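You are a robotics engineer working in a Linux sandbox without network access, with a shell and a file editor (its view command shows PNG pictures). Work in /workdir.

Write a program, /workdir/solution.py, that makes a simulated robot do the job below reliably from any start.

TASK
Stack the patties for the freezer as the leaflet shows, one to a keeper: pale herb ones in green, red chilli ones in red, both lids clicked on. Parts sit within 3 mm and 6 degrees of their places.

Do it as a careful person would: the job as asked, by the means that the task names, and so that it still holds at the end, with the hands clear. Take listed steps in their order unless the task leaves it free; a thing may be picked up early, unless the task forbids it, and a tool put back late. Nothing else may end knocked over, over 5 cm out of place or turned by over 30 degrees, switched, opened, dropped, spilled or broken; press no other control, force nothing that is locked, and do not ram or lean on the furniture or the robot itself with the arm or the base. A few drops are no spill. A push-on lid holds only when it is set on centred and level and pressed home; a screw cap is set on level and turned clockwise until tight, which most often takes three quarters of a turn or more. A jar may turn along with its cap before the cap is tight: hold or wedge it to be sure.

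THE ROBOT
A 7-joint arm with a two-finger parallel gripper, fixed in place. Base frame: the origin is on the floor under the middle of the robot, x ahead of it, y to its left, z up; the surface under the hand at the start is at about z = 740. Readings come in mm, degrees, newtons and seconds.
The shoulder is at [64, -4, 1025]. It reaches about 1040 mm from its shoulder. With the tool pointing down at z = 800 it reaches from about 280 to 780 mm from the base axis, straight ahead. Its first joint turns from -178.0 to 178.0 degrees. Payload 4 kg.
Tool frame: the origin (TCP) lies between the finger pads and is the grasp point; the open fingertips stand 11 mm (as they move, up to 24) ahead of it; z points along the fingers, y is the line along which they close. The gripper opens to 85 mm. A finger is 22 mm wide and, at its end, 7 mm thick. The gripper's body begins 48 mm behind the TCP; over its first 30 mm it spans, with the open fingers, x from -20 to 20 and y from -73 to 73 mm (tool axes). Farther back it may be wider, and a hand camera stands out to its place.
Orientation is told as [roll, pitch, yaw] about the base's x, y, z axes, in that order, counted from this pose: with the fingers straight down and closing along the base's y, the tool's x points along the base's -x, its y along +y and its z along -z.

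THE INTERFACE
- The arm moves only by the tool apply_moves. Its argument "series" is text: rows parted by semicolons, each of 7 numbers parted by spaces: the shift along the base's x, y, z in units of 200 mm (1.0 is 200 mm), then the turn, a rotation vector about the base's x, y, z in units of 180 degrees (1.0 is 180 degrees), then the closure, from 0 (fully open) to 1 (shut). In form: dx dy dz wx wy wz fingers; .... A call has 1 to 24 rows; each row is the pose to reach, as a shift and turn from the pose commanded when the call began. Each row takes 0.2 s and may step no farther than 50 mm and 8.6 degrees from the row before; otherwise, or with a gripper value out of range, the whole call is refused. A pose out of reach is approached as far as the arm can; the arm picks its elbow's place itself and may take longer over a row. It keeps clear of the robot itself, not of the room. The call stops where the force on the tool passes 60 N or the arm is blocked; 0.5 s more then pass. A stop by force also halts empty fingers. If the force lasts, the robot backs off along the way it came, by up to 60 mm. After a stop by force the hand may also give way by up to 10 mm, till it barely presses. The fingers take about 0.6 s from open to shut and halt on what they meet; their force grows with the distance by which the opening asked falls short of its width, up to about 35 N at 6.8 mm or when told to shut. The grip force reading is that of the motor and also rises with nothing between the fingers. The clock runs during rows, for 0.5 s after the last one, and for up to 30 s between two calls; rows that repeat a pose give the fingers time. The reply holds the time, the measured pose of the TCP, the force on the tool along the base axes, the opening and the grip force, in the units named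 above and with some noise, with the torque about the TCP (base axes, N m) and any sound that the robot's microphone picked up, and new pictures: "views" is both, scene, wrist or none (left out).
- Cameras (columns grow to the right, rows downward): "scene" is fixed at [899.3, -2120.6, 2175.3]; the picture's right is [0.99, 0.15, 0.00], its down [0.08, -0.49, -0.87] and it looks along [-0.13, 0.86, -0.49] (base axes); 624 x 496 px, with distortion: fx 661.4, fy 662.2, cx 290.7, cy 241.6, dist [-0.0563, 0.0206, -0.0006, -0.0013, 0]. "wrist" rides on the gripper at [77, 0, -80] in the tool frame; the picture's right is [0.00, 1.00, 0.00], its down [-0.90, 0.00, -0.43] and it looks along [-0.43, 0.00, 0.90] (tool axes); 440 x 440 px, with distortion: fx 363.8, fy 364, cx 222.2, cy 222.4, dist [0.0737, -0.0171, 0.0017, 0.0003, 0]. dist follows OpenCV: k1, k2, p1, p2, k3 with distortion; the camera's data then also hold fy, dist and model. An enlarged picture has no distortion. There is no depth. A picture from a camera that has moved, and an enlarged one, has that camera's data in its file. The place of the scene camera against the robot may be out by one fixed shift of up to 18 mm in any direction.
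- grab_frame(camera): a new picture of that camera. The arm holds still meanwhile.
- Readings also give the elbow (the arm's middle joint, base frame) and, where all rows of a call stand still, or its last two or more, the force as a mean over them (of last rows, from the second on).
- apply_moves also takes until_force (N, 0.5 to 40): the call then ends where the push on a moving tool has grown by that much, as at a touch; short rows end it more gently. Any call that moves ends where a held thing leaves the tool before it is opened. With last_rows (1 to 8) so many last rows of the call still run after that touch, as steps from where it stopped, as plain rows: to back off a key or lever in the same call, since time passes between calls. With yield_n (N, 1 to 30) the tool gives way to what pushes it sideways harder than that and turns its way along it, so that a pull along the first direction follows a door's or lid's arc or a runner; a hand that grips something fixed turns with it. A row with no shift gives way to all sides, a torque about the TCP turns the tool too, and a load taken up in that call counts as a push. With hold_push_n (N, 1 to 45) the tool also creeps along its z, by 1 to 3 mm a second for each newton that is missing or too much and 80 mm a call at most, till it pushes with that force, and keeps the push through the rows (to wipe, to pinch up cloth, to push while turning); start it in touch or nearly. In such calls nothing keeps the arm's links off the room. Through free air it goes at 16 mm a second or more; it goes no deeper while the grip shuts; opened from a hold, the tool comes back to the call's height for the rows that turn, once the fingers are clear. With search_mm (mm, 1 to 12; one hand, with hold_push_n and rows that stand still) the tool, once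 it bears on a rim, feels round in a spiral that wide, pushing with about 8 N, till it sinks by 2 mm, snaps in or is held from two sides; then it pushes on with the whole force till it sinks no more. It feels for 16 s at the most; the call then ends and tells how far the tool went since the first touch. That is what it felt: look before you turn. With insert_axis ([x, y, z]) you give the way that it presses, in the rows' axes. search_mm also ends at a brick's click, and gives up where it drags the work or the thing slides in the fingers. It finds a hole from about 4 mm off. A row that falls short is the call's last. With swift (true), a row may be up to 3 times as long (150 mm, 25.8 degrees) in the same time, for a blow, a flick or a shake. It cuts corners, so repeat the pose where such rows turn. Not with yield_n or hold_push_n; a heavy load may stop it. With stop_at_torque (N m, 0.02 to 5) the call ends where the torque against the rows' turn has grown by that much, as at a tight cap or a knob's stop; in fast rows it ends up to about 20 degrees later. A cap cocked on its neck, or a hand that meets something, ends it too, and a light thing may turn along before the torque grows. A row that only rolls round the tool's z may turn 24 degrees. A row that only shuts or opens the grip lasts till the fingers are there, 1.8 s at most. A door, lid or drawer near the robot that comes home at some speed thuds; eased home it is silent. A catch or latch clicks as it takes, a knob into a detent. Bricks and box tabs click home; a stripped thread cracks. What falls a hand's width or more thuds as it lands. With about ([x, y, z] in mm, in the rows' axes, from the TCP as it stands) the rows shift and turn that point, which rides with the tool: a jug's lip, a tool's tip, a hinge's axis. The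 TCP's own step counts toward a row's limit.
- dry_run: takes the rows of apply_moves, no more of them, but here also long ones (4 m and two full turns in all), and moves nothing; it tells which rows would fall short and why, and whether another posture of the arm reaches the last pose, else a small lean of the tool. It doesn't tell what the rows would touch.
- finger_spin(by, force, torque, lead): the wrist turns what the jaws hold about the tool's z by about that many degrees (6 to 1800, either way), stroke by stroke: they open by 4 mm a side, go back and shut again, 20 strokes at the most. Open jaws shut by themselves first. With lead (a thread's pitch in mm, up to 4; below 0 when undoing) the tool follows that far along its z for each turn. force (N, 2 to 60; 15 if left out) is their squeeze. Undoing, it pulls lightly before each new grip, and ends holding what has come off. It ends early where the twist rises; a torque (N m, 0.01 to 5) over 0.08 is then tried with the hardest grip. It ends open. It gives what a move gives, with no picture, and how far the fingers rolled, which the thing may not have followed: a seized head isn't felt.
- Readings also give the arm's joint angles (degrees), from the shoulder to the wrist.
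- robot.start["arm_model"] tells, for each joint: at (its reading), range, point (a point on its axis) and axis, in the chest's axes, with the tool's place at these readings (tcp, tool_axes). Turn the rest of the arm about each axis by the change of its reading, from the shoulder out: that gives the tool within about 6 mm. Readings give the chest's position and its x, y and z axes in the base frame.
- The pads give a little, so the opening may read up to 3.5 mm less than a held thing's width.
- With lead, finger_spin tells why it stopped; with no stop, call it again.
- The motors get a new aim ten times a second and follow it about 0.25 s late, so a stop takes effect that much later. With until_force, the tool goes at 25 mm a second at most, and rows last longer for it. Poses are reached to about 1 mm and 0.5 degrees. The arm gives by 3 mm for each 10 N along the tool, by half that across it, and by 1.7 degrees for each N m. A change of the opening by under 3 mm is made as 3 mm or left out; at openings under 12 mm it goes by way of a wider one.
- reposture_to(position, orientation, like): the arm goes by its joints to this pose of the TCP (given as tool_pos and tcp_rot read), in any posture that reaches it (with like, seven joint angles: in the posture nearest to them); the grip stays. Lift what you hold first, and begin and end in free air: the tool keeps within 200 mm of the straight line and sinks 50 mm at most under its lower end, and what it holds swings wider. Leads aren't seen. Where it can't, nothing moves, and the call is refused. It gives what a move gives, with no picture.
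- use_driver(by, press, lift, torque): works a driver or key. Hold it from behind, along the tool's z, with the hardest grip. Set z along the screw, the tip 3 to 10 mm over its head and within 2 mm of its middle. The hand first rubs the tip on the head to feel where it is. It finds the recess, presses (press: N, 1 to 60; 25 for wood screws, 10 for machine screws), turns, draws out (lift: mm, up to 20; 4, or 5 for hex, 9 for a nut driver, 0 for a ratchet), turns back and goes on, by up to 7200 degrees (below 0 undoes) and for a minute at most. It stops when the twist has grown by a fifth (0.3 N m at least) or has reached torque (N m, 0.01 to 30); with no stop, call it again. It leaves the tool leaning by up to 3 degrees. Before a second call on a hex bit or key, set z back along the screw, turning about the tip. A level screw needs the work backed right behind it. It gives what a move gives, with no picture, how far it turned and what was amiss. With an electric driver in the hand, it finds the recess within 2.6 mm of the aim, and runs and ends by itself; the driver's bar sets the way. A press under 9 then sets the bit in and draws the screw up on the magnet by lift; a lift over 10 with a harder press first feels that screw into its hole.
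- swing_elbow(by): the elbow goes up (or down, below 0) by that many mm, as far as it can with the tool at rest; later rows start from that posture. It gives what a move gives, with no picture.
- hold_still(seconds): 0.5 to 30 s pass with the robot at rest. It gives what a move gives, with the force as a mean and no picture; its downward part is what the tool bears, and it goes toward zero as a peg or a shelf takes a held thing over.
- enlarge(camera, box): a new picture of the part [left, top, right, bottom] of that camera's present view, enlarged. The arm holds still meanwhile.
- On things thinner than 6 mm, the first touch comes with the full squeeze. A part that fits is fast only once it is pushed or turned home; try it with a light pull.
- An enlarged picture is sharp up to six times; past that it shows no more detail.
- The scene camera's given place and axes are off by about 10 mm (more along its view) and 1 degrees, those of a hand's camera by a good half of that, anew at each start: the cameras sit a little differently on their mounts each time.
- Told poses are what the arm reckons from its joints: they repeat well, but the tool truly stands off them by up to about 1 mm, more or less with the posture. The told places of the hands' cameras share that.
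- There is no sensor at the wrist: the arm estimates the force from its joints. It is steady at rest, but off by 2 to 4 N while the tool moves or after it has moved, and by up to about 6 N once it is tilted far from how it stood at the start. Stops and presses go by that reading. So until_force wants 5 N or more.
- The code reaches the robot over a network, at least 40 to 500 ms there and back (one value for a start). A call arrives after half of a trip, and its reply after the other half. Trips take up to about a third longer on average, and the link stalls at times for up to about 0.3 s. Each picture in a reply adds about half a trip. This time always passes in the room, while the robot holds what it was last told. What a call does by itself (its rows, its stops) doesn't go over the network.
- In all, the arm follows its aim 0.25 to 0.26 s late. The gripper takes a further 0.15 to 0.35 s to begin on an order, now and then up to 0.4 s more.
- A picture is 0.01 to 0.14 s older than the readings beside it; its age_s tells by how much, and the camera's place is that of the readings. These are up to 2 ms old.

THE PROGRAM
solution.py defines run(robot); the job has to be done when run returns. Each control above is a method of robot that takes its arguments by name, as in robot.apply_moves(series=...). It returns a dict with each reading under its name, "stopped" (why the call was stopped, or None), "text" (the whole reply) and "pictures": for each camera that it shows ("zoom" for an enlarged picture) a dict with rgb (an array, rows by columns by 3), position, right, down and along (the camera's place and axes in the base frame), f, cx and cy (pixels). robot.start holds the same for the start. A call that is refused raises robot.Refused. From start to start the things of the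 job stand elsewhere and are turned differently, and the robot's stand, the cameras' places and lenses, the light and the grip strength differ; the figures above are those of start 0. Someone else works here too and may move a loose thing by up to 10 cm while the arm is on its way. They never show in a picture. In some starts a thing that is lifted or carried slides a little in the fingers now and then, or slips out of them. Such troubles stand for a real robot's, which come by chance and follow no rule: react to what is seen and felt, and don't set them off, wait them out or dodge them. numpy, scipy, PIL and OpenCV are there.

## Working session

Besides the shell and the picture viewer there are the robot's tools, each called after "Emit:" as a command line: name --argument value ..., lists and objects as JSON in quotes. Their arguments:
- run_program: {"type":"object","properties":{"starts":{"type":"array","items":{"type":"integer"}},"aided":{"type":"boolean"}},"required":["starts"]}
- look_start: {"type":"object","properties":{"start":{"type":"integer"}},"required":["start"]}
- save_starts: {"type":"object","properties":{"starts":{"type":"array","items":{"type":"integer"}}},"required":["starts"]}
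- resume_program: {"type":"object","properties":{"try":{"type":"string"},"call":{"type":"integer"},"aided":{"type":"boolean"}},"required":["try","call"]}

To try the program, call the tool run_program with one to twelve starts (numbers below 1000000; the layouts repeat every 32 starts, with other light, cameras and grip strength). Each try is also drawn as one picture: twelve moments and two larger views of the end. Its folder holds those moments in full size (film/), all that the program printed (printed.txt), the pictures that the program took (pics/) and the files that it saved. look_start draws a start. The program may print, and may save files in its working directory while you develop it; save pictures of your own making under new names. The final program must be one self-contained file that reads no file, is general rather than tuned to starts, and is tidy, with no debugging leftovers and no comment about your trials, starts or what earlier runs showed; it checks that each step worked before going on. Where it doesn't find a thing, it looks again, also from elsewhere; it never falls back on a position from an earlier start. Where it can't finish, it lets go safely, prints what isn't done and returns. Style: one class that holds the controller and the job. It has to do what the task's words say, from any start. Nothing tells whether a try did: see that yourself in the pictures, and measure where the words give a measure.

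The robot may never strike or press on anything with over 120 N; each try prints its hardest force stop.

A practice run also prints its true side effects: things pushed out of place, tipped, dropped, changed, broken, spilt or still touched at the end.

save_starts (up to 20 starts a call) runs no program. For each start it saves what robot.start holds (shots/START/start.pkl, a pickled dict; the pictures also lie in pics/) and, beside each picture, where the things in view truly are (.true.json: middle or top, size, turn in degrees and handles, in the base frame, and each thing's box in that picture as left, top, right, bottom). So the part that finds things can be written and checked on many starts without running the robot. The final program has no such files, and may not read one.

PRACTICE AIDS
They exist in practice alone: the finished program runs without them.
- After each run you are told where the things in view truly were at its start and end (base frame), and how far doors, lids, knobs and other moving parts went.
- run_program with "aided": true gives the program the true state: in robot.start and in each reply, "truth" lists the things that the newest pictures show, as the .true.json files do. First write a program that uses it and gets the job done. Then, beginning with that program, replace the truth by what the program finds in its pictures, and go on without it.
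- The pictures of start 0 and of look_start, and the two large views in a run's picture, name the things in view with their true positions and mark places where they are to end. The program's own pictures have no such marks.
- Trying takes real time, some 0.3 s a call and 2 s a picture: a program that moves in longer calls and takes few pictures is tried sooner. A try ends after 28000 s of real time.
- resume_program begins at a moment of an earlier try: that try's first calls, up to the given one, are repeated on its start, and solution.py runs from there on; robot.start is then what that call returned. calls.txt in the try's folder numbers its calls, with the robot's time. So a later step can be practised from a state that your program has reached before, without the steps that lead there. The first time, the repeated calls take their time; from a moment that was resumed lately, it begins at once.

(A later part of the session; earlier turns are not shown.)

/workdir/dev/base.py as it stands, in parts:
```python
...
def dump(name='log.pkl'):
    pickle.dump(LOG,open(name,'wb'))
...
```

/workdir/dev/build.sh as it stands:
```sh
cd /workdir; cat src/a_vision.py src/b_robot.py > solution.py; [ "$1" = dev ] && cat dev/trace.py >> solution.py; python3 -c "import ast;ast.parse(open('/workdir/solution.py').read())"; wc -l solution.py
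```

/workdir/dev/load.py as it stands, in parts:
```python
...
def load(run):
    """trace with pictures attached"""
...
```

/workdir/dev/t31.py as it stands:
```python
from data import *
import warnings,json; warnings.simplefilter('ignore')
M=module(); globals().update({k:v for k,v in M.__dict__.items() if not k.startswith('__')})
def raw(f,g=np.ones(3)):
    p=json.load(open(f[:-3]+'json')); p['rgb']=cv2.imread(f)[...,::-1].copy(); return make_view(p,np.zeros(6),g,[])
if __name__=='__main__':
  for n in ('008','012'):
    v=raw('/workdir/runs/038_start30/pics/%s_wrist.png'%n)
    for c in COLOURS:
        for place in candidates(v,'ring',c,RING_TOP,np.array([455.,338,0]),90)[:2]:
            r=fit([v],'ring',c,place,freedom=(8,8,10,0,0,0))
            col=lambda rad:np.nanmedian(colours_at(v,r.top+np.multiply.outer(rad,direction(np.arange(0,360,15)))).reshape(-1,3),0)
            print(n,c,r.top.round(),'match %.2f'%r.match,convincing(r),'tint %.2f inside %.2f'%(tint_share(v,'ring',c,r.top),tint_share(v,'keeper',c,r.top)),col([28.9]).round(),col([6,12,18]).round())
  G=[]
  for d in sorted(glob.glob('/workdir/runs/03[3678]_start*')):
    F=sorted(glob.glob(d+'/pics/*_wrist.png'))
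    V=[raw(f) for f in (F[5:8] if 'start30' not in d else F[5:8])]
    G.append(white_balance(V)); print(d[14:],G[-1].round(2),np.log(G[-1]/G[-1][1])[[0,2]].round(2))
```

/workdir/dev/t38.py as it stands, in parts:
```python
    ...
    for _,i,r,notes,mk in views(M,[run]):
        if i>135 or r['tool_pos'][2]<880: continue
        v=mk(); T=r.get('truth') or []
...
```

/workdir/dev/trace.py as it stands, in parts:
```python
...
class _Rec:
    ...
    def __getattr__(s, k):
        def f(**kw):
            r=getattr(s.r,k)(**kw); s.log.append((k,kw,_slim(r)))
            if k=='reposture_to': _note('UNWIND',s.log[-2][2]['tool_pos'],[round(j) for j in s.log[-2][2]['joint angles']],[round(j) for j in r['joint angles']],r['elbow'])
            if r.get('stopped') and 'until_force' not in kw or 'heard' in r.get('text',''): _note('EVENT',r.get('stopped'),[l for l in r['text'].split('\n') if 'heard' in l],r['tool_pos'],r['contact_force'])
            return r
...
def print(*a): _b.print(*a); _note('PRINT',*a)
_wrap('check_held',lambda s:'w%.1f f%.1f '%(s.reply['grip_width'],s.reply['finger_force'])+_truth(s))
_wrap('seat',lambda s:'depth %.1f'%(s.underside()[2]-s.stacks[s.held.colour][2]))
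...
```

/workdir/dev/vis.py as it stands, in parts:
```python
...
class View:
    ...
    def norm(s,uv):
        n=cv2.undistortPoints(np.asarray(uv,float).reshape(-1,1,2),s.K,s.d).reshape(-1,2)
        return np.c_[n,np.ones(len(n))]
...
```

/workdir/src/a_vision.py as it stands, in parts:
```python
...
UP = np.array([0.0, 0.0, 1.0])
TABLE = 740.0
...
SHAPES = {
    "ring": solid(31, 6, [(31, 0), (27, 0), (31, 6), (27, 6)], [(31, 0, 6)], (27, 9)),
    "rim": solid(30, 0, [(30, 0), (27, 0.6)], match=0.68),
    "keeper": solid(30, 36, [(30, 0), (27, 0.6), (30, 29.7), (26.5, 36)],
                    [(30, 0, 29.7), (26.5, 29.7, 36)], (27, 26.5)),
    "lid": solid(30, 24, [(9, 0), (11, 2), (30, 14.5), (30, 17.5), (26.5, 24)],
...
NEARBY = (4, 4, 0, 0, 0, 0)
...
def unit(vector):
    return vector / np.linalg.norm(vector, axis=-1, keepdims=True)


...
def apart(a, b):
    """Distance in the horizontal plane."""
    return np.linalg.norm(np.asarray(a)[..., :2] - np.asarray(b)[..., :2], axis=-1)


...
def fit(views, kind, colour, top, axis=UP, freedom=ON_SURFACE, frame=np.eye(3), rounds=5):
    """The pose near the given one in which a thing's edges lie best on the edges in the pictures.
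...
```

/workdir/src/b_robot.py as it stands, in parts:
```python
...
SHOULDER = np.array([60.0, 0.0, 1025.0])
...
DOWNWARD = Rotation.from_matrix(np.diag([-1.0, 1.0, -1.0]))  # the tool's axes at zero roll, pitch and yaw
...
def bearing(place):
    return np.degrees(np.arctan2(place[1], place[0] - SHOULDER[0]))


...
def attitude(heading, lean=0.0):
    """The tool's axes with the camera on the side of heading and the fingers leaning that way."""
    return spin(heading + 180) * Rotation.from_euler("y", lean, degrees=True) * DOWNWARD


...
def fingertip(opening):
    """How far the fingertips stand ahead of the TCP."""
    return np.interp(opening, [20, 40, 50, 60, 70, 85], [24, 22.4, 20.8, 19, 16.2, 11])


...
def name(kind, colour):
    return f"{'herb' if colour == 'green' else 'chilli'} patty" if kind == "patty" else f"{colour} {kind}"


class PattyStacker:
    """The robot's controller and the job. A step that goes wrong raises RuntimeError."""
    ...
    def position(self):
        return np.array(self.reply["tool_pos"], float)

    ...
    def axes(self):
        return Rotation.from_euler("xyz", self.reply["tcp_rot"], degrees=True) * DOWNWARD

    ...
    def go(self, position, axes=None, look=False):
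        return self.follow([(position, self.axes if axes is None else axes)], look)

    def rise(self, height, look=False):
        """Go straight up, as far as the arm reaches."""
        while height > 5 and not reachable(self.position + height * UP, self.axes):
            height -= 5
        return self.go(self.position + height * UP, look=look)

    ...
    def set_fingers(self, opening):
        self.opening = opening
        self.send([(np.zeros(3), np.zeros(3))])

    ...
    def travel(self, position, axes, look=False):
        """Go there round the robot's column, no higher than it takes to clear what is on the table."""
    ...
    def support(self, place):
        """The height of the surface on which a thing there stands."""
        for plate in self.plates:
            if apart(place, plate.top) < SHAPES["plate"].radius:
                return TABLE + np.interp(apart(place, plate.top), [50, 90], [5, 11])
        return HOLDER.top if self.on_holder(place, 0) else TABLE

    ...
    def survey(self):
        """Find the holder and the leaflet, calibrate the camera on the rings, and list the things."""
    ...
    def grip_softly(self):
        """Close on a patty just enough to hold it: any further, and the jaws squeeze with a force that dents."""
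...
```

View /tmp/s.png

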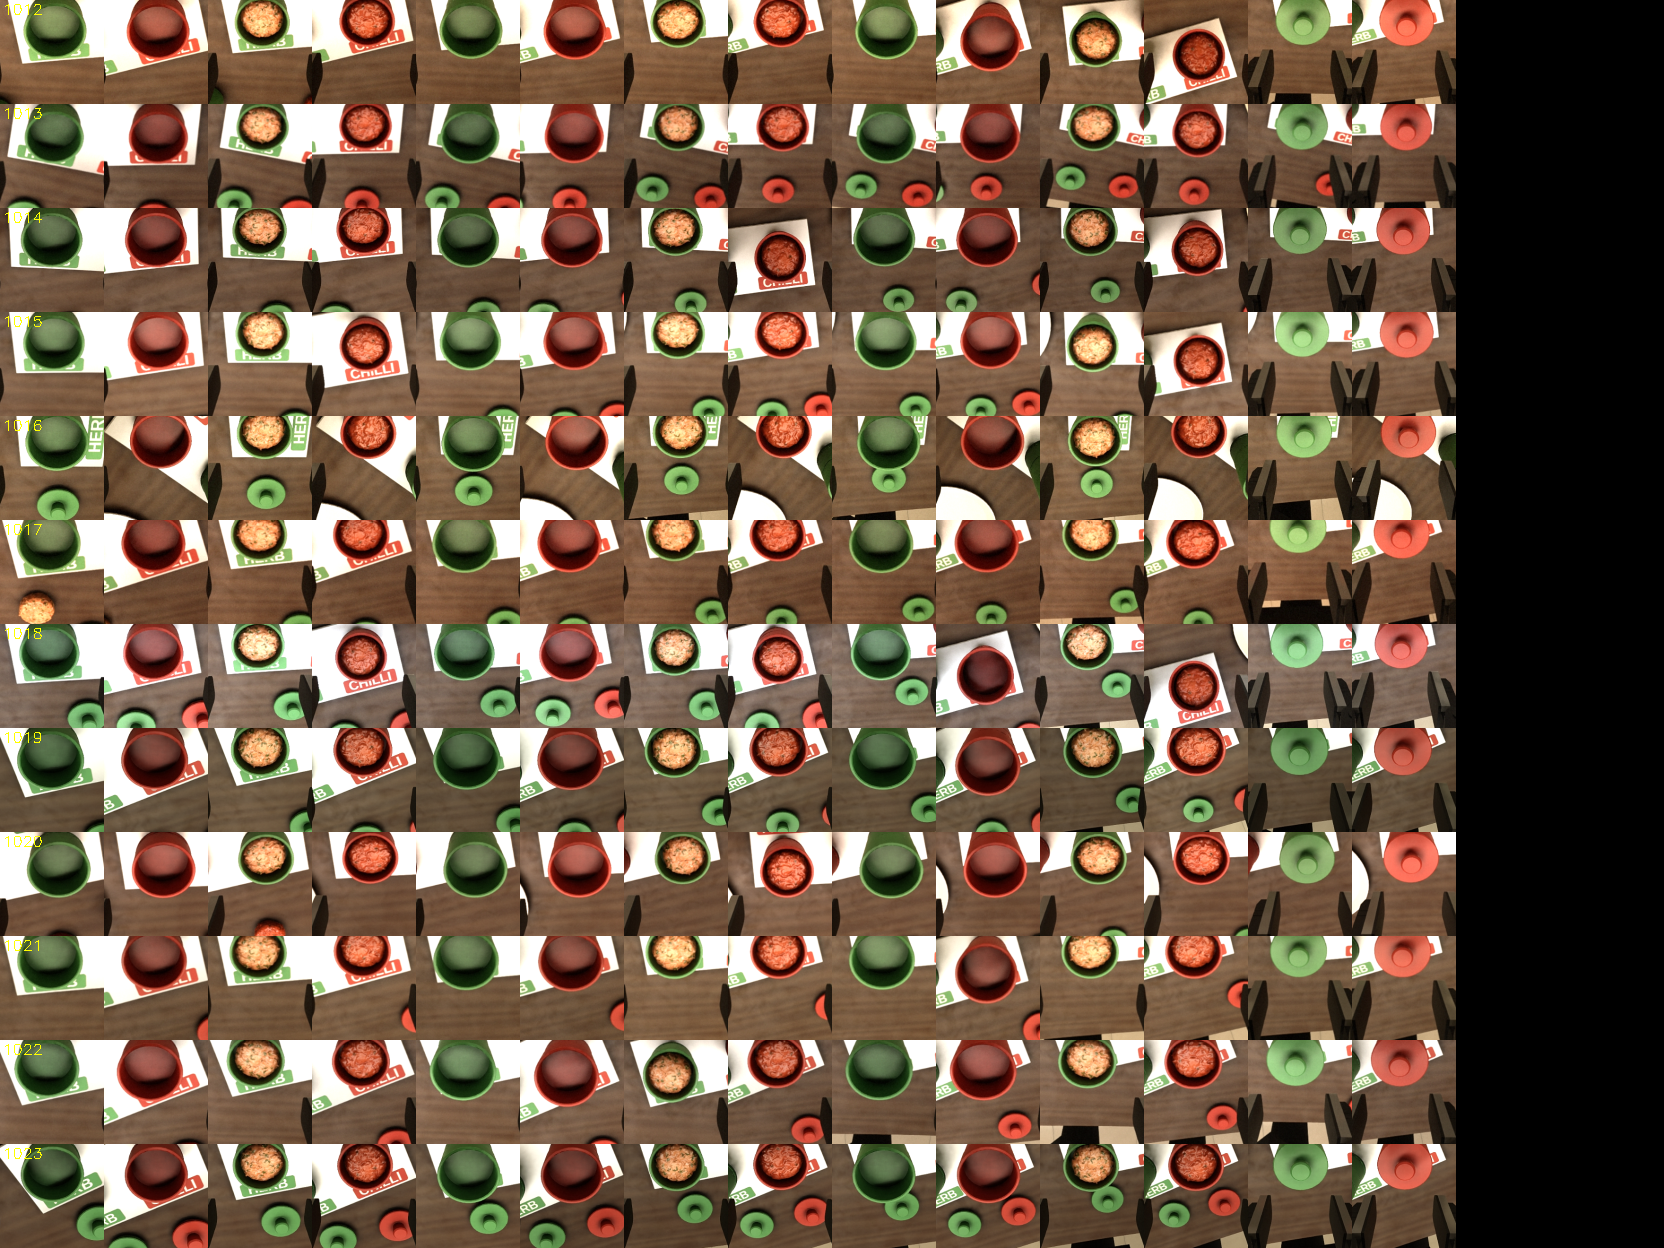

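```bash
cd /workdir/dev; cat > t40.py <<'E'
"""final offsets of all parts from ring middles and from the keeper beneath (aided runs)"""
import sys,glob,pickle,numpy as np
def ends(f):
    log=pickle.load(open(f,'rb')); last={}; H=[]
    for i,(_,_,r) in enumerate(log):
        for t in r.get('truth') or []:
            z=t['centre'][2]; n=t['name']; c='green' if n.split()[0] in('green','herb') else 'red'
            if n=='keeper holder': last['h']=t; H.append(t['centre'][:2]+[t['yaw']]); continue
            if 'h' not in last or np.hypot(*np.subtract(t['centre'],last['h']['centre'])[:2])>62: continue
            if 'keeper' in n and z in(770,800,830): last[c,'k',int(z-770)//30]=t
            if 'patty' in n and 'plate' not in n:
                for l in range(3):
                    if abs(z-770.5-30*l)<=2: last[c,'p',l]=t
    return last,np.array(H),log
if __name__=='__main__':
  rows=[]
  for f in sorted(glob.glob('/workdir/runs/*/trace.pkl')):
    run=f.split('/')[-2]
    if not any(run.startswith(a) for a in sys.argv[1:]): continue
    last,Hs,_=ends(f)
    if len(last)<13: continue
    h=last['h']; a=np.radians(h['yaw']); u=np.array([np.cos(a),np.sin(a)]); w=np.array([-u[1],u[0]])
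    for c,s in(('green',-1),('red',1)):
        ring=np.array(h['centre'][:2])+55*s*u+8*w
        rad=ring-[60,0]; rad/=np.linalg.norm(rad); F=np.array([rad,[-rad[1],rad[0]]]).T
        rows.append((run,c,*[np.array([np.array(last[c,k,l]['centre'][:2])-ring for l in range(3)])@F for k in 'kp'],[last[c,'p',l]['tilt'] for l in range(3)],np.ptp(Hs,axis=0),[last[c,'p',l]['centre'][2] for l in range(3)]))
  K=np.array([r[2] for r in rows]); P=np.array([r[3] for r in rows]); print(len(rows))
  for n,X in(('keeper-ring',K),('keeper step',np.diff(K,axis=1)),('patty-ring',P),('patty-keeper',P-K)):
    N=np.linalg.norm(X,axis=2); print(n,'mean',X.mean(0).round(2).tolist(),'sd',X.std(0).round(2).tolist(),'\n    dist 50/90/100',np.percentile(N,[50,90,100],axis=0).round(1).tolist(),'share>3',(N>3).mean(0).round(2))
  print('patty tilt max',np.max([r[4] for r in rows],0),'z',np.min([r[6] for r in rows],0),np.max([r[6] for r in rows],0),'holder moved',np.max([r[5] for r in rows],0))
E
python3 t40.py 027 028 03 04; grep -n "place" ../start0/pics/000_wrist.json | head; ls ../start0/pics
```

```text
86
keeper-ring mean [[0.23, -0.11], [0.81, -0.07], [0.95, -0.11]] sd [[0.65, 0.62], [0.68, 0.86], [0.96, 1.14]] 
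    dist 50/90/100 [[0.6, 1.3, 1.4], [1.5, 1.9, 2.6], [2.3, 3.1, 3.8]] share>3 [0.   0.01 0.05]
keeper step mean [[0.58, 0.05], [0.14, -0.05]] sd [[0.52, 0.65], [0.65, 0.54]] 
    dist 50/90/100 [[1.0, 1.0], [1.4, 1.0], [1.4, 1.4]] share>3 [0. 0.]
patty-ring mean [[0.47, -0.02], [0.78, -0.02], [1.39, -0.08]] sd [[1.13, 1.4], [1.2, 1.59], [1.44, 1.71]] 
    dist 50/90/100 [[1.7, 2.0, 2.2], [2.6, 3.0, 3.9], [3.2, 5.2, 5.2]] share>3 [0.05 0.12 0.28]
patty-keeper mean [[0.24, 0.1], [-0.04, 0.05], [0.44, 0.03]] sd [[0.99, 1.29], [1.0, 1.22], [1.02, 1.07]] 
    dist 50/90/100 [[1.4, 1.4, 1.4], [2.2, 2.2, 2.2], [2.8, 2.8, 2.2]] share>3 [0. 0. 0.]
patty tilt max [  0 180 180] z [770. 800. 830.] [770. 801. 831.] holder moved [0. 0. 0.]
000_scene.json
000_scene.png
000_wrist.json
000_wrist.png
```

View /workdir/start0/pics/000_wrist.png

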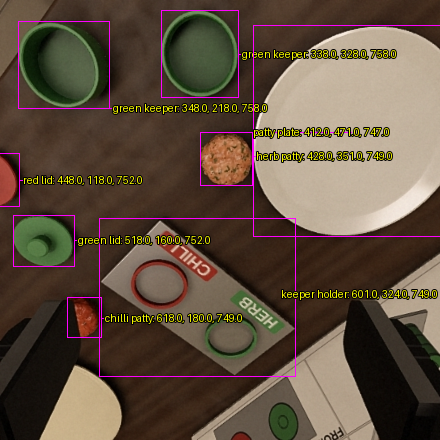

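```bash
cd /workdir/dev; cat > t41.py <<'E'
"""offsets (tool x', y') just before and after each release"""
from t31 import *
from t40 import ends
out=[]
for f in sorted(glob.glob('/workdir/runs/*/trace.pkl')):
    run=f.split('/')[-2]
    if not any(run.startswith(a) for a in sys.argv[1:]): continue
    last,_,log=ends(f)
    if 'h' not in last: continue
    h=last['h']; a=np.radians(h['yaw']); u=np.array([np.cos(a),np.sin(a),0]); w=np.cross(UP,u)
    rings={c:np.array(h['centre'])+55*s*u+8*w for c,s in(('green',-1),('red',1))}
    for i,(k,kw,r) in enumerate(log[:-3]):
        H=r.get('held')
        if not H or H['kind']=='lid' or not r.get('truth'): continue
        if log[i+1][2]['grip_width']<r['grip_width']+6 or not log[i+2][2].get('truth'): continue
        P=np.array(r['tool_pos']); A=Rotation.from_euler('xyz',r['tcp_rot'],degrees=True)*DOWNWARD
        c=P+A.apply(H['top']-H['axis']*SHAPES[H['kind']].height/2); rim=H['stacks'][H['colour']]
        if apart(c,rim)>8: continue
        def near(T,n,c):
            T=[t for t in T if t['name']==n]; return min(T,key=lambda t:np.linalg.norm(np.subtract(t['centre'],c))) if T else None
        n=name(H['kind'],H['colour']); b=near(r['truth'],n,c); e=near(log[i+2][2]['truth'],n,c-(15*UP if H['kind']=='patty' else 0))
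        under=near(r['truth'],name('keeper',H['colour']),rim-18*UP)
        under=rings[H['colour']] if rim[2]<760 else np.array(under['centre'],float)
        y=A.apply([0,1,0]); F=np.array([np.cross(y,UP),y]).T  # x': toward the robot or away, y': closing line
        lean=np.degrees(np.arccos(-A.apply(UP)[2]))
        out.append(dict(run=run,i=i,kind=H['kind'],colour=H['colour'],level=int(round((rim[2]-758)/30)),lean=lean,
           est=(c-under)@F,pre=(b['centre']-under)@F,post=(e['centre']-under)@F,rim=(rim-under)@F,drop=b['centre'][2]-e['centre'][2],tilt=b['tilt'],tilt2=e['tilt'],ring=(rings[H['colour']]-under)@F,force=r['contact_force'],
           rad=unit((rim-SHOULDER)*[1,1,0])@F,w=r['grip_width'],ff=r['finger_force']))
pickle.dump(out,open('/tmp/t41.pkl','wb'))
for kind in('keeper','patty'):
  for lv in range(4):
    X=[o for o in out if o['kind']==kind and o['level']==lv]
    if not X: continue
    g=lambda k:np.array([o[k] for o in X]); ms=lambda a:'%s±%s'%(a.mean(0).round(2),a.std(0).round(2))
    print(kind,lv,len(X),'rad',g('rad').mean(0).round(2),'rim err',ms(g('rim')),'est-rim',ms(g('est')-g('rim')),'pre-est',ms(g('pre')-g('est')),'\n      pre',ms(g('pre')),'post',ms(g('post')),'post-pre',ms(g('post')-g('pre')),'drop',ms(g('drop')),'tilt',ms(g('tilt')))
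E
OMP_NUM_THREADS=1 python3 t41.py 027 028 03 04
```

```text
keeper 0 101 rad [-0.99 -0.01] rim err [0.46 0.  ]±[0.8  0.77] est-rim [-0.1   0.04]±[0.29 0.32] pre-est [-0.56  0.03]±[0.8  0.76] 
      pre [-0.21  0.07]±[0.6  0.58] post [-0.11  0.06]±[0.63 0.52] post-pre [ 0.09 -0.01]±[0.35 0.35] drop 0.15±0.74 tilt 0.08±0.27
keeper 1 93 rad [-0.98 -0.04] rim err [ 0.13 -0.06]±[0.67 0.76] est-rim [-0.24 -0.  ]±[0.33 0.37] pre-est [-0.51  0.04]±[0.81 0.83] 
      pre [-0.63 -0.02]±[0.51 0.64] post [-0.51 -0.03]±[0.57 0.54] post-pre [ 0.11 -0.01]±[0.32 0.36] drop 0.03±0.23 tilt 2.06±18.57
keeper 2 85 rad [-0.99 -0.02] rim err [ 0.15 -0.  ]±[0.58 0.68] est-rim [-0.29 -0.05]±[0.34 0.41] pre-est [-0.36 -0.02]±[0.69 0.74] 
      pre [-0.5  -0.07]±[0.54 0.59] post [-0.4  -0.09]±[0.54 0.6 ] post-pre [ 0.1  -0.02]±[0.34 0.37] drop 0.0±0.0 tilt 2.13±19.41
patty 1 98 rad [-0.99 -0.02] rim err [ 0.06 -0.05]±[0.76 0.77] est-rim [-0.2  -0.03]±[0.35 0.33] pre-est [-0.26  0.06]±[0.75 0.77] 
      pre [-0.41 -0.02]±[0.71 0.69] post [0.03 0.08]±[1.1  1.47] post-pre [0.44 0.11]±[1.17 1.53] drop 21.0±1.05 tilt 0.29±0.59
patty 2 87 rad [-0.99 -0.02] rim err [ 0.07 -0.06]±[0.66 0.7 ] est-rim [-0.12 -0.01]±[0.35 0.35] pre-est [-0.19 -0.  ]±[0.86 0.84] 
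      pre [-0.24 -0.07]±[0.65 0.67] post [0.35 0.05]±[1.28 1.67] post-pre [0.59 0.12]±[1.32 1.68] drop 20.43±1.64 tilt 4.51±26.94
patty 3 85 rad [-0.99 -0.03] rim err [0.11 0.03]±[0.63 0.76] est-rim [-0.26  0.01]±[0.34 0.4 ] pre-est [-0.25 -0.12]±[0.76 0.8 ] 
      pre [-0.4  -0.08]±[0.7  0.66] post [-0.13  0.23]±[1.27 1.51] post-pre [0.27 0.31]±[1.29 1.55] drop 20.45±1.5 tilt 2.39±19.4
```

```bash
cd /workdir/dev; cat > t42.py <<'E'
import pickle,numpy as np
O=[o for o in pickle.load(open('/tmp/t41.pkl','rb')) if o['kind']=='patty' and o['tilt']<10 and np.linalg.norm(o['post'])<4]
g=lambda k:np.array([o[k] for o in O]); post,pre=g('post'),g('pre'); print(len(O))
H=np.histogram2d(post[:,0],post[:,1],[np.arange(-3.5,4)]*2)[0].astype(int); print(H)
print('|post|',np.histogram(np.linalg.norm(post,axis=1),np.arange(0,3.6,.5))[0], 'rms',np.sqrt((post**2).sum(1).mean()))
for k in(0,1): print('corr pre/post',k,np.corrcoef(pre[:,k],post[:,k])[0,1].round(2),'with w',np.corrcoef(g('w'),abs(post[:,k]))[0,1].round(2),'ff',np.corrcoef(g('ff'),abs(post[:,k]))[0,1].round(2),'lean',np.corrcoef(g('lean'),post[:,k])[0,1].round(2))
for lo,hi in((0,3),(3,10),(10,20),(20,50)):
    m=(g('lean')>=lo)&(g('lean')<hi); print('lean',lo,hi,m.sum(),post[m].mean(0).round(2),post[m].std(0).round(2))
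print('width',np.percentile(g('w'),[5,50,95]),'ff',np.percentile(g('ff'),[5,50,95]))
E
python3 t42.py; cat mkdrop.sh; ls; python3 - <<'E'
import cv2,numpy as np,pickle
O=[o for o in pickle.load(open('/tmp/t41.pkl','rb')) if o['kind']=='patty' and o['run'].startswith('044_start2')][:8]
import glob
rows=[]
for o in O:
    F=sorted(glob.glob('/workdir/runs/%s/pics/*_wrist.png'%o['run'])); idx=[int(f.split('/')[-1][:3]) for f in F]
    print(o['run'],o['i'],o['pre'].round(1),o['post'].round(1),[j for j in idx if abs(j-o['i'])<8])
E
```

```text
266
[[ 0  0  0  0  0  0  0]
 [ 0  2  8  3  6  2  0]
 [ 2 13 13 18 13 11  3]
 [ 5  7 20 15 21 12  2]
 [ 2 11  6  6  9 13  5]
 [ 0  3  9  4  5  6  1]
 [ 0  1  2  2  2  1  0]]
|post| [15 30 74 23 86  9 22] rms 1.973727251178864
corr pre/post 0 0.26 with w -0.04 ff -0.05 lean 0.05
corr pre/post 1 0.16 with w -0.03 ff 0.11 lean 0.03
lean 0 3 184 [0.05 0.17] [1.25 1.42]
lean 3 10 33 [-0.16 -0.45] [1.11 1.34]
lean 10 20 26 [0.39 0.26] [1.   2.06]
lean 20 50 23 [0.13 0.34] [1.12 1.95]
width [49.5 49.9 50.3] ff [0.5 1.2 1.9]
cd /workdir; sh dev/build.sh dev; sed "s/PLAN_PLACEHOLDER/$1/" dev/drops.py >> solution.py
a.png
a_vision_v1.py
a_vision_v2.py
a_vision_v3.py
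a_vision_v4.py
b.png
b_robot_v1.py
b_robot_v2.py
b_robot_v3.py
b_robot_v4.py
base.py
build.sh
collect.py
common.py
data.py
drops.py
fix10.pkl
load.py
mix.py
mkdrop.sh
new_fit.py
pp.py
s.png
sheet.py
short.py
show.py
sum.sh
surv.py
t1.py
t10.py
t11.py
t12.py
t13.py
t14.py
t15.py
t15r.py
t16.py
t16r.py
t17.py
t18.py
t19.py
t2.py
t20.py
t21.py
t22.py
t23.py
t24.py
t25.py
t26.py
t27.py
t28.py
t29.py
t3.py
t30.py
t31.py
t32.py
t33.py
t34.py
t35.py
t36.py
t37.py
t38.py
t39.py
t4.py
t40.py
t41.py
t42.py
t5.py
t6.py
t7.py
t8.py
t9.py
trace.py
verify.py
vis.py
w.png
044_start220 62 [0.6 1.3] [1.6 1.6] [55, 60, 63, 64, 65, 67]
044_start220 79 [-1.  -0.1] [-1.1  0.9] [72, 74, 75, 76, 81, 83, 85, 86]
044_start220 130 [0.  0.1] [0. 0.] [124, 125, 126, 127, 132, 133, 135, 137]
044_start220 148 [-0.9 -1.2] [1.6 3.2] [141, 143, 144, 146, 147, 152, 153, 154]
044_start220 200 [0.  0.1] [0. 0.] [193, 194, 199, 201, 202, 203, 204]
044_start220 218 [ 0.1 -1. ] [1.  0.1] [212, 213, 218, 220, 221, 222, 223]
044_start224 65 [ 0. -1.] [1. 1.] [58, 63, 65, 66, 68, 69]
044_start224 82 [-1.8  0.9] [0.1 2.2] [75, 76, 79, 80, 85, 87, 88, 89]
```

```bash
cd /workdir/dev; cat > t43.py <<'E'
from t31 import *
O=[o for o in pickle.load(open('/tmp/t41.pkl','rb')) if o['kind']=='patty' and o['tilt']<10 and 2.9<np.linalg.norm(o['post'])<4]
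for o in O[-9:]:
    log=pickle.load(open('/workdir/runs/%s/trace.pkl'%o['run'],'rb')); i=o['i']; rim=log[i][2]['held']['stacks'][o['colour']]
    print(o['run'],i,o['colour'],o['level'],'lean %.0f'%o['lean'],o['post'].round(1))
    seen=None
    for j in range(i,min(i+60,len(log))):
        T=[(t['name'][-6:],t['centre'],t['tilt']) for t in log[j][2].get('truth') or [] if 'holder' not in t['name'] and apart(t['centre'],rim)<8 and -22<t['centre'][2]-rim[2]<10]
        if len(T)==2 and T!=seen: print('    ',j,log[j][2]['time'],T); seen=T
E
OMP_NUM_THREADS=1 python3 t43.py
```

```text
036_start75 83 red 1 lean 12 [-0.4 -3.1]
     83 224.3 [(' patty', [610.0, 271.0, 792.0], 0), ('keeper', [610.0, 271.0, 770.0], 0)]
     84 225.8 [(' patty', [609.0, 274.0, 770.0], 0), ('keeper', [609.0, 272.0, 770.0], 0)]
     115 297.1 [(' patty', [610.0, 274.0, 770.0], 0), ('keeper', [610.0, 272.0, 770.0], 0)]
036_start76 78 red 1 lean 0 [-2.   2.5]
     78 186.7 [('keeper', [602.0, 353.0, 770.0], 0), (' patty', [603.0, 353.0, 791.0], 0)]
     79 188.0 [('keeper', [603.0, 352.0, 770.0], 0), (' patty', [605.0, 352.0, 770.0], 0)]
     109 250.4 [('keeper', [603.0, 353.0, 770.0], 0), (' patty', [605.0, 352.0, 770.0], 0)]
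036_start76 238 red 3 lean 18 [0.8 3.1]
     238 485.7 [('keeper', [603.0, 353.0, 830.0], 0), (' patty', [603.0, 352.0, 854.0], 0)]
     239 487.1 [('keeper', [604.0, 351.0, 830.0], 0), (' patty', [604.0, 350.0, 831.0], 0)]
     259 524.0 [('keeper', [604.0, 351.0, 830.0], 0), (' patty', [604.0, 350.0, 830.0], 0)]
     261 525.9 [('keeper', [604.0, 351.0, 830.0], 0), (' patty', [604.0, 350.0, 831.0], 0)]
036_start78 151 red 2 lean 30 [ 2.4 -2. ]
     151 321.6 [(' patty', [596.0, 205.0, 825.0], 0), ('keeper', [596.0, 204.0, 800.0], 0)]
     152 323.0 [(' patty', [593.0, 205.0, 801.0], 0), ('keeper', [594.0, 205.0, 800.0], 0)]
     186 397.2 [(' patty', [593.0, 205.0, 800.0], 0), ('keeper', [595.0, 205.0, 800.0], 0)]
     188 399.9 [(' patty', [593.0, 206.0, 800.0], 0), ('keeper', [595.0, 205.0, 800.0], 0)]
044_start220 148 red 2 lean 12 [1.6 3.2]
     148 318.8 [('keeper', [604.0, -69.0, 800.0], 0), (' patty', [605.0, -68.0, 822.0], 0)]
     149 320.1 [('keeper', [603.0, -70.0, 800.0], 0), (' patty', [602.0, -72.0, 800.0], 0)]
     164 352.6 [('keeper', [603.0, -70.0, 800.0], 0), (' patty', [602.0, -72.0, 801.0], 0)]
     181 387.5 [('keeper', [603.0, -70.0, 800.0], 0), (' patty', [603.0, -72.0, 800.0], 0)]
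044_start224 132 green 2 lean 18 [ 0.2 -3. ]
     132 284.7 [(' patty', [646.0, 359.0, 824.0], 0), ('keeper', [645.0, 358.0, 800.0], 0)]
     133 286.0 [(' patty', [645.0, 361.0, 801.0], 0), ('keeper', [644.0, 360.0, 800.0], 0)]
     166 349.4 [(' patty', [645.0, 361.0, 800.0], 0), ('keeper', [644.0, 360.0, 800.0], 0)]
044_start248 62 green 1 lean 0 [1.8 2.4]
     62 168.4 [('keeper', [443.0, 286.0, 770.0], 0), (' patty', [443.0, 286.0, 791.0], 0)]
     63 169.9 [('keeper', [443.0, 285.0, 770.0], 0), (' patty', [443.0, 283.0, 770.0], 0)]
044_start270 202 green 3 lean 0 [0.7 3.1]
     202 444.7 [('keeper', [518.0, 284.0, 830.0], 0), (' patty', [518.0, 285.0, 851.0], 1)]
     203 446.6 [('keeper', [517.0, 282.0, 830.0], 0), (' patty', [519.0, 281.0, 831.0], 0)]
044_start30 134 green 2 lean 12 [1.5 2.8]
     134 295.1 [(' patty', [413.0, 373.0, 822.0], 0), ('keeper', [412.0, 373.0, 800.0], 0)]
     135 296.5 [(' patty', [413.0, 370.0, 800.0], 0), ('keeper', [412.0, 372.0, 800.0], 0)]
     152 327.7 [(' patty', [413.0, 370.0, 801.0], 0), ('keeper', [412.0, 372.0, 800.0], 0)]
     166 358.2 [(' patty', [413.0, 371.0, 800.0], 0), ('keeper', [412.0, 372.0, 800.0], 0)]
```

```bash
cd /workdir; cp solution.py dev/solution_v5_final.py; cp src/a_vision.py dev/a_vision_v5.py; cp src/b_robot.py dev/b_robot_v5.py; cat > dev/exp_drop.py <<'E'


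# ---- experiment: how a patty lands
PLAN=PLAN_PLACEHOLDER
def _work(self):
    self.survey()
    patty=min([t for t in self.things if t.kind=='patty' and self.support(t.top)==TABLE],key=lambda t:abs(apart(t.top,SHOULDER)-480)-100*min(min(apart(t.top,o.top) for o in self.things if o is not t),110)/110)
    home=patty.top.copy(); axes=attitude(bearing(home)); n=name('patty',patty.colour); out=[]
    def true():
        return min([t for t in self.reply['truth'] if t['name']==n],key=lambda t:apart(t['centre'],self.position))
    y=axes.apply([0,1,0]); F=np.array([np.cross(y,UP),y]).T
    self.opening=70.0
    v=self.travel(home+45*UP,axes,look=True)
    for rep in range(REPS_PLACEHOLDER):
        for s,(depth,height,opening,dx) in enumerate(PLAN):
            t=true(); top=fit([v],'patty',patty.colour,np.array([*t['centre'][:2],home[2]],float),freedom=NEARBY).top
            p=top-depth*UP-axes.apply([0,0,fingertip(50)])+dx*np.cross(y,UP)
            self.opening=63.0; self.go(np.array([*p[:2],self.position[2]]),axes); self.go(p,axes); self.go(p,axes)
            try: self.grip_softly()
            except RuntimeError: _b.print('no hold',s); v=self.go(p+25*UP,axes,look=True); continue
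            q=p+(home-top)*[1,1,0]+height*UP
            self.go(p+max(height,6)*UP,axes); self.go(q,axes); v=self.go(q,axes,look=True); a=true(); ff=self.reply['finger_force']
            fa=fit([v],'patty',patty.colour,np.array(a['centre'],float)+9.5*UP,freedom=NEARBY).top
            self.set_fingers(opening); self.reply=self.robot.hold_still(seconds=0.5)
            self.opening=70.0; v=self.go(home+18*UP,axes,look=True); b=true()
            fb=fit([v],'patty',patty.colour,np.array([*b['centre'][:2],home[2]],float),freedom=NEARBY).top
            out.append(dict(s=s,plan=PLAN[s],true=(np.subtract(b['centre'],a['centre'])@F),seen=(fb-fa)@F,fall=a['centre'][2]-b['centre'][2],tilt=a['tilt'],yaw=a['yaw'],dyaw=b['yaw']-a['yaw'],ff=ff))
    pickle.dump(out,open('exp.pkl','wb'))
    self.rise(80)
PattyStacker.work=_work
E
cat > dev/mkexp.sh <<'E'
cd /workdir; sh dev/build.sh dev; sed "s/PLAN_PLACEHOLDER/$1/; s/REPS_PLACEHOLDER/$2/" dev/exp_drop.py >> solution.py
E
cat > dev/t44.py <<'E'
import pickle,glob,sys,numpy as np
O=sum([pickle.load(open(f,'rb')) for f in glob.glob('/workdir/runs/%s*/exp.pkl'%sys.argv[1])],[])
for s in sorted({o['s'] for o in O}):
    X=[o for o in O if o['s']==s]; g=lambda k:np.array([o[k] for o in X])
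    print(X[0]['plan'],len(X),'fall %.0f tilt %.0f'%(g('fall').mean(),g('tilt').mean()),'mean',g('seen').mean(0).round(1),'rms',np.sqrt((g('seen')**2).mean(0)).round(1),'true rms',np.sqrt((g('true')**2).mean(0)).round(1),'|d|',np.sort(np.linalg.norm(g('seen'),axis=1)).round(1))
E
sh dev/mkexp.sh "[(10.5,20,63,0),(10.5,20,85,0),(10.5,20,53,0),(6,15,63,0),(14,20,63,0),(18,20,63,0),(10.5,3,63,0),(10.5,10,63,0)]" 6
```

```text
1327 solution.py
```

Emit:
run_program --starts '[25,28]' --aided true

```text
start 25: the program ran to its end; ended at 1086 s after 871 calls; force stops 0; side effects: none; picture: runs/046_start25/film.png
truly, at the start (base frame, mm): keeper holder middle [498.0, -71.0, 749.0], turned -85.0 degrees; green keeper middle [336.0, 134.0, 758.0], turned 100.0 degrees; herb patty middle [382.0, 7.0, 749.0], turned 13.0 degrees; green keeper middle [366.0, 379.0, 758.0], turned 151.0 degrees; herb patty middle [641.0, 158.0, 749.0], turned 92.0 degrees; green keeper middle [381.0, 252.0, 758.0], turned 86.0 degrees; herb patty middle [650.0, 303.0, 749.0], turned -13.0 degrees; red keeper middle [318.0, -166.0, 758.0], turned -81.0 degrees; chilli patty middle [446.0, -447.0, 749.0], turned 64.0 degrees; red keeper middle [320.0, -285.0, 758.0], turned -42.0 degrees; chilli patty middle [619.0, -124.0, 749.0], turned -179.0 degrees; red keeper middle [354.0, -424.0, 758.0], turned -84.0 degrees; chilli patty middle [614.0, -456.0, 749.0], turned 4.0 degrees; green lid middle [314.0, -75.0, 752.0], turned 104.0 degrees; red lid middle [618.0, 58.0, 752.0], turned 106.0 degrees; patty plate middle [530.0, -310.0, 747.0], turned 90.0 degrees
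truly, at the end (base frame, mm): keeper holder middle [498.0, -71.0, 749.0], turned -85.0 degrees; green keeper middle [336.0, 134.0, 758.0], turned 100.0 degrees; herb patty middle [382.0, 7.0, 749.0], turned 13.0 degrees; green keeper middle [366.0, 379.0, 758.0], turned 151.0 degrees; herb patty middle [641.0, 158.0, 749.0], turned 92.0 degrees; green keeper middle [381.0, 252.0, 758.0], turned 86.0 degrees; herb patty middle [650.0, 303.0, 749.0], turned -13.0 degrees; red keeper middle [318.0, -166.0, 758.0], turned -81.0 degrees; chilli patty middle [446.0, -447.0, 749.0], turned 64.0 degrees; red keeper middle [320.0, -285.0, 758.0], turned -42.0 degrees; chilli patty middle [617.0, -124.0, 749.0], turned 178.0 degrees; red keeper middle [354.0, -424.0, 758.0], turned -84.0 degrees; chilli patty middle [614.0, -456.0, 749.0], turned 4.0 degrees; green lid middle [314.0, -75.0, 752.0], turned 104.0 degrees; red lid middle [618.0, 58.0, 752.0], turned 106.0 degrees; leaflet middle [805.0, -50.0, 873.0], turned -97.0 degrees

start 28: the program ran to its end; ended at 2594 s after 1930 calls; force stops 0; side effects: none; picture: runs/046_start28/film.png
truly, at the start (base frame, mm): keeper holder middle [607.0, -124.0, 749.0], turned 86.0 degrees; green keeper middle [526.0, 308.0, 758.0], turned -7.0 degrees; herb patty middle [344.0, 50.0, 749.0], turned 121.0 degrees; green keeper middle [340.0, 188.0, 758.0], turned 30.0 degrees; herb patty middle [665.0, 197.0, 749.0], turned 21.0 degrees; green keeper middle [373.0, 285.0, 758.0], turned -4.0 degrees; herb patty middle [565.0, 145.0, 754.0], turned -130.0 degrees; red keeper middle [491.0, -248.0, 758.0], turned 83.0 degrees; chilli patty middle [408.0, -575.0, 749.0], turned -56.0 degrees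; red keeper middle [319.0, -382.0, 758.0], turned 110.0 degrees; chilli patty middle [573.0, -549.0, 749.0], turned 92.0 degrees; red keeper middle [352.0, -483.0, 758.0], turned 16.0 degrees; chilli patty middle [450.0, -139.0, 749.0], turned 23.0 degrees; green lid middle [359.0, -142.0, 752.0], turned 117.0 degrees; red lid middle [387.0, -250.0, 752.0], turned -124.0 degrees; patty plate middle [530.0, 110.0, 747.0], turned 90.0 degrees
truly, at the end (base frame, mm): keeper holder middle [607.0, -124.0, 749.0], turned 86.0 degrees; green keeper middle [526.0, 308.0, 758.0], turned -7.0 degrees; herb patty middle [344.0, 50.0, 749.0], turned 121.0 degrees; green keeper middle [340.0, 188.0, 758.0], turned 30.0 degrees; herb patty middle [665.0, 197.0, 749.0], turned 21.0 degrees; green keeper middle [373.0, 285.0, 758.0], turned -4.0 degrees; herb patty middle [565.0, 145.0, 754.0], turned -130.0 degrees; red keeper middle [491.0, -248.0, 758.0], turned 83.0 degrees; chilli patty middle [408.0, -575.0, 749.0], turned -56.0 degrees; red keeper middle [319.0, -382.0, 758.0], turned 110.0 degrees; chilli patty middle [573.0, -549.0, 749.0], turned 92.0 degrees; red keeper middle [352.0, -483.0, 758.0], turned 16.0 degrees; chilli patty middle [449.0, -140.0, 749.0], turned 14.0 degrees; green lid middle [359.0, -142.0, 752.0], turned 117.0 degrees; red lid middle [387.0, -250.0, 752.0], turned -124.0 degrees; patty plate middle [530.0, 110.0, 747.0], turned 90.0 degrees
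solution.py:409: RuntimeWarning: All-NaN slice encountered
  band, *inside = np.log(np.nanmedian(colours_at(view, circles), 1) + 6)
```

```bash
cd /workdir/dev; python3 t44.py 046
```

```text
(10.5, 20, 63, 0) 12 fall 21 tilt 0 mean [-1.1  0.5] rms [2.4 2.7] true rms [2.2 3. ] |d| [0.4 0.4 0.5 0.5 1.6 2.  2.3 3.7 5.3 5.3 5.3 6.5]
(10.5, 20, 85, 0) 12 fall 19 tilt 0 mean [-0.5  0.5] rms [4.2 5.2] true rms [4.4 5.4] |d| [ 0.3  0.5  0.7  0.8  2.   2.   2.4  4.5  6.   7.3 10.4 17.3]
(10.5, 20, 53, 0) 12 fall 20 tilt 0 mean [-0.9  1.7] rms [8.3 4.8] true rms [8.2 4.7] |d| [ 1.7  1.9  2.2  3.8  5.3  5.8  6.5  7.1 10.  10.4 18.  19.6]
(6, 15, 63, 0) 12 fall 13 tilt 0 mean [-1.   1.3] rms [2.8 3. ] true rms [2.7 3. ] |d| [0.2 0.3 0.4 1.1 2.6 3.6 4.3 4.5 5.8 5.8 6.2 6.5]
(14, 20, 63, 0) 12 fall 20 tilt 0 mean [0.7 2.2] rms [4.4 3.6] true rms [4.4 3.6] |d| [ 0.5  0.9  0.9  1.7  2.9  3.   3.1  3.3  3.3  4.1  4.4 17.2]
(18, 20, 63, 0) 12 fall 19 tilt 0 mean [ 2.5 -0.4] rms [5.6 2.9] true rms [5.7 2.9] |d| [ 0.8  0.8  2.2  2.4  3.3  3.6  3.7  4.2  5.3  7.3  8.9 16. ]
(10.5, 3, 63, 0) 12 fall 4 tilt 0 mean [-0.3  0.1] rms [0.8 0.7] true rms [0.9 0.6] |d| [0.2 0.4 0.4 0.6 0.8 0.9 1.  1.1 1.2 1.5 1.6 1.9]
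(10.5, 10, 63, 0) 12 fall 10 tilt 0 mean [-0.3  0.2] rms [2.3 1.7] true rms [2.4 1.7] |d| [0.4 0.7 1.4 1.9 2.2 2.2 2.8 3.3 3.3 3.3 4.3 4.4]
```

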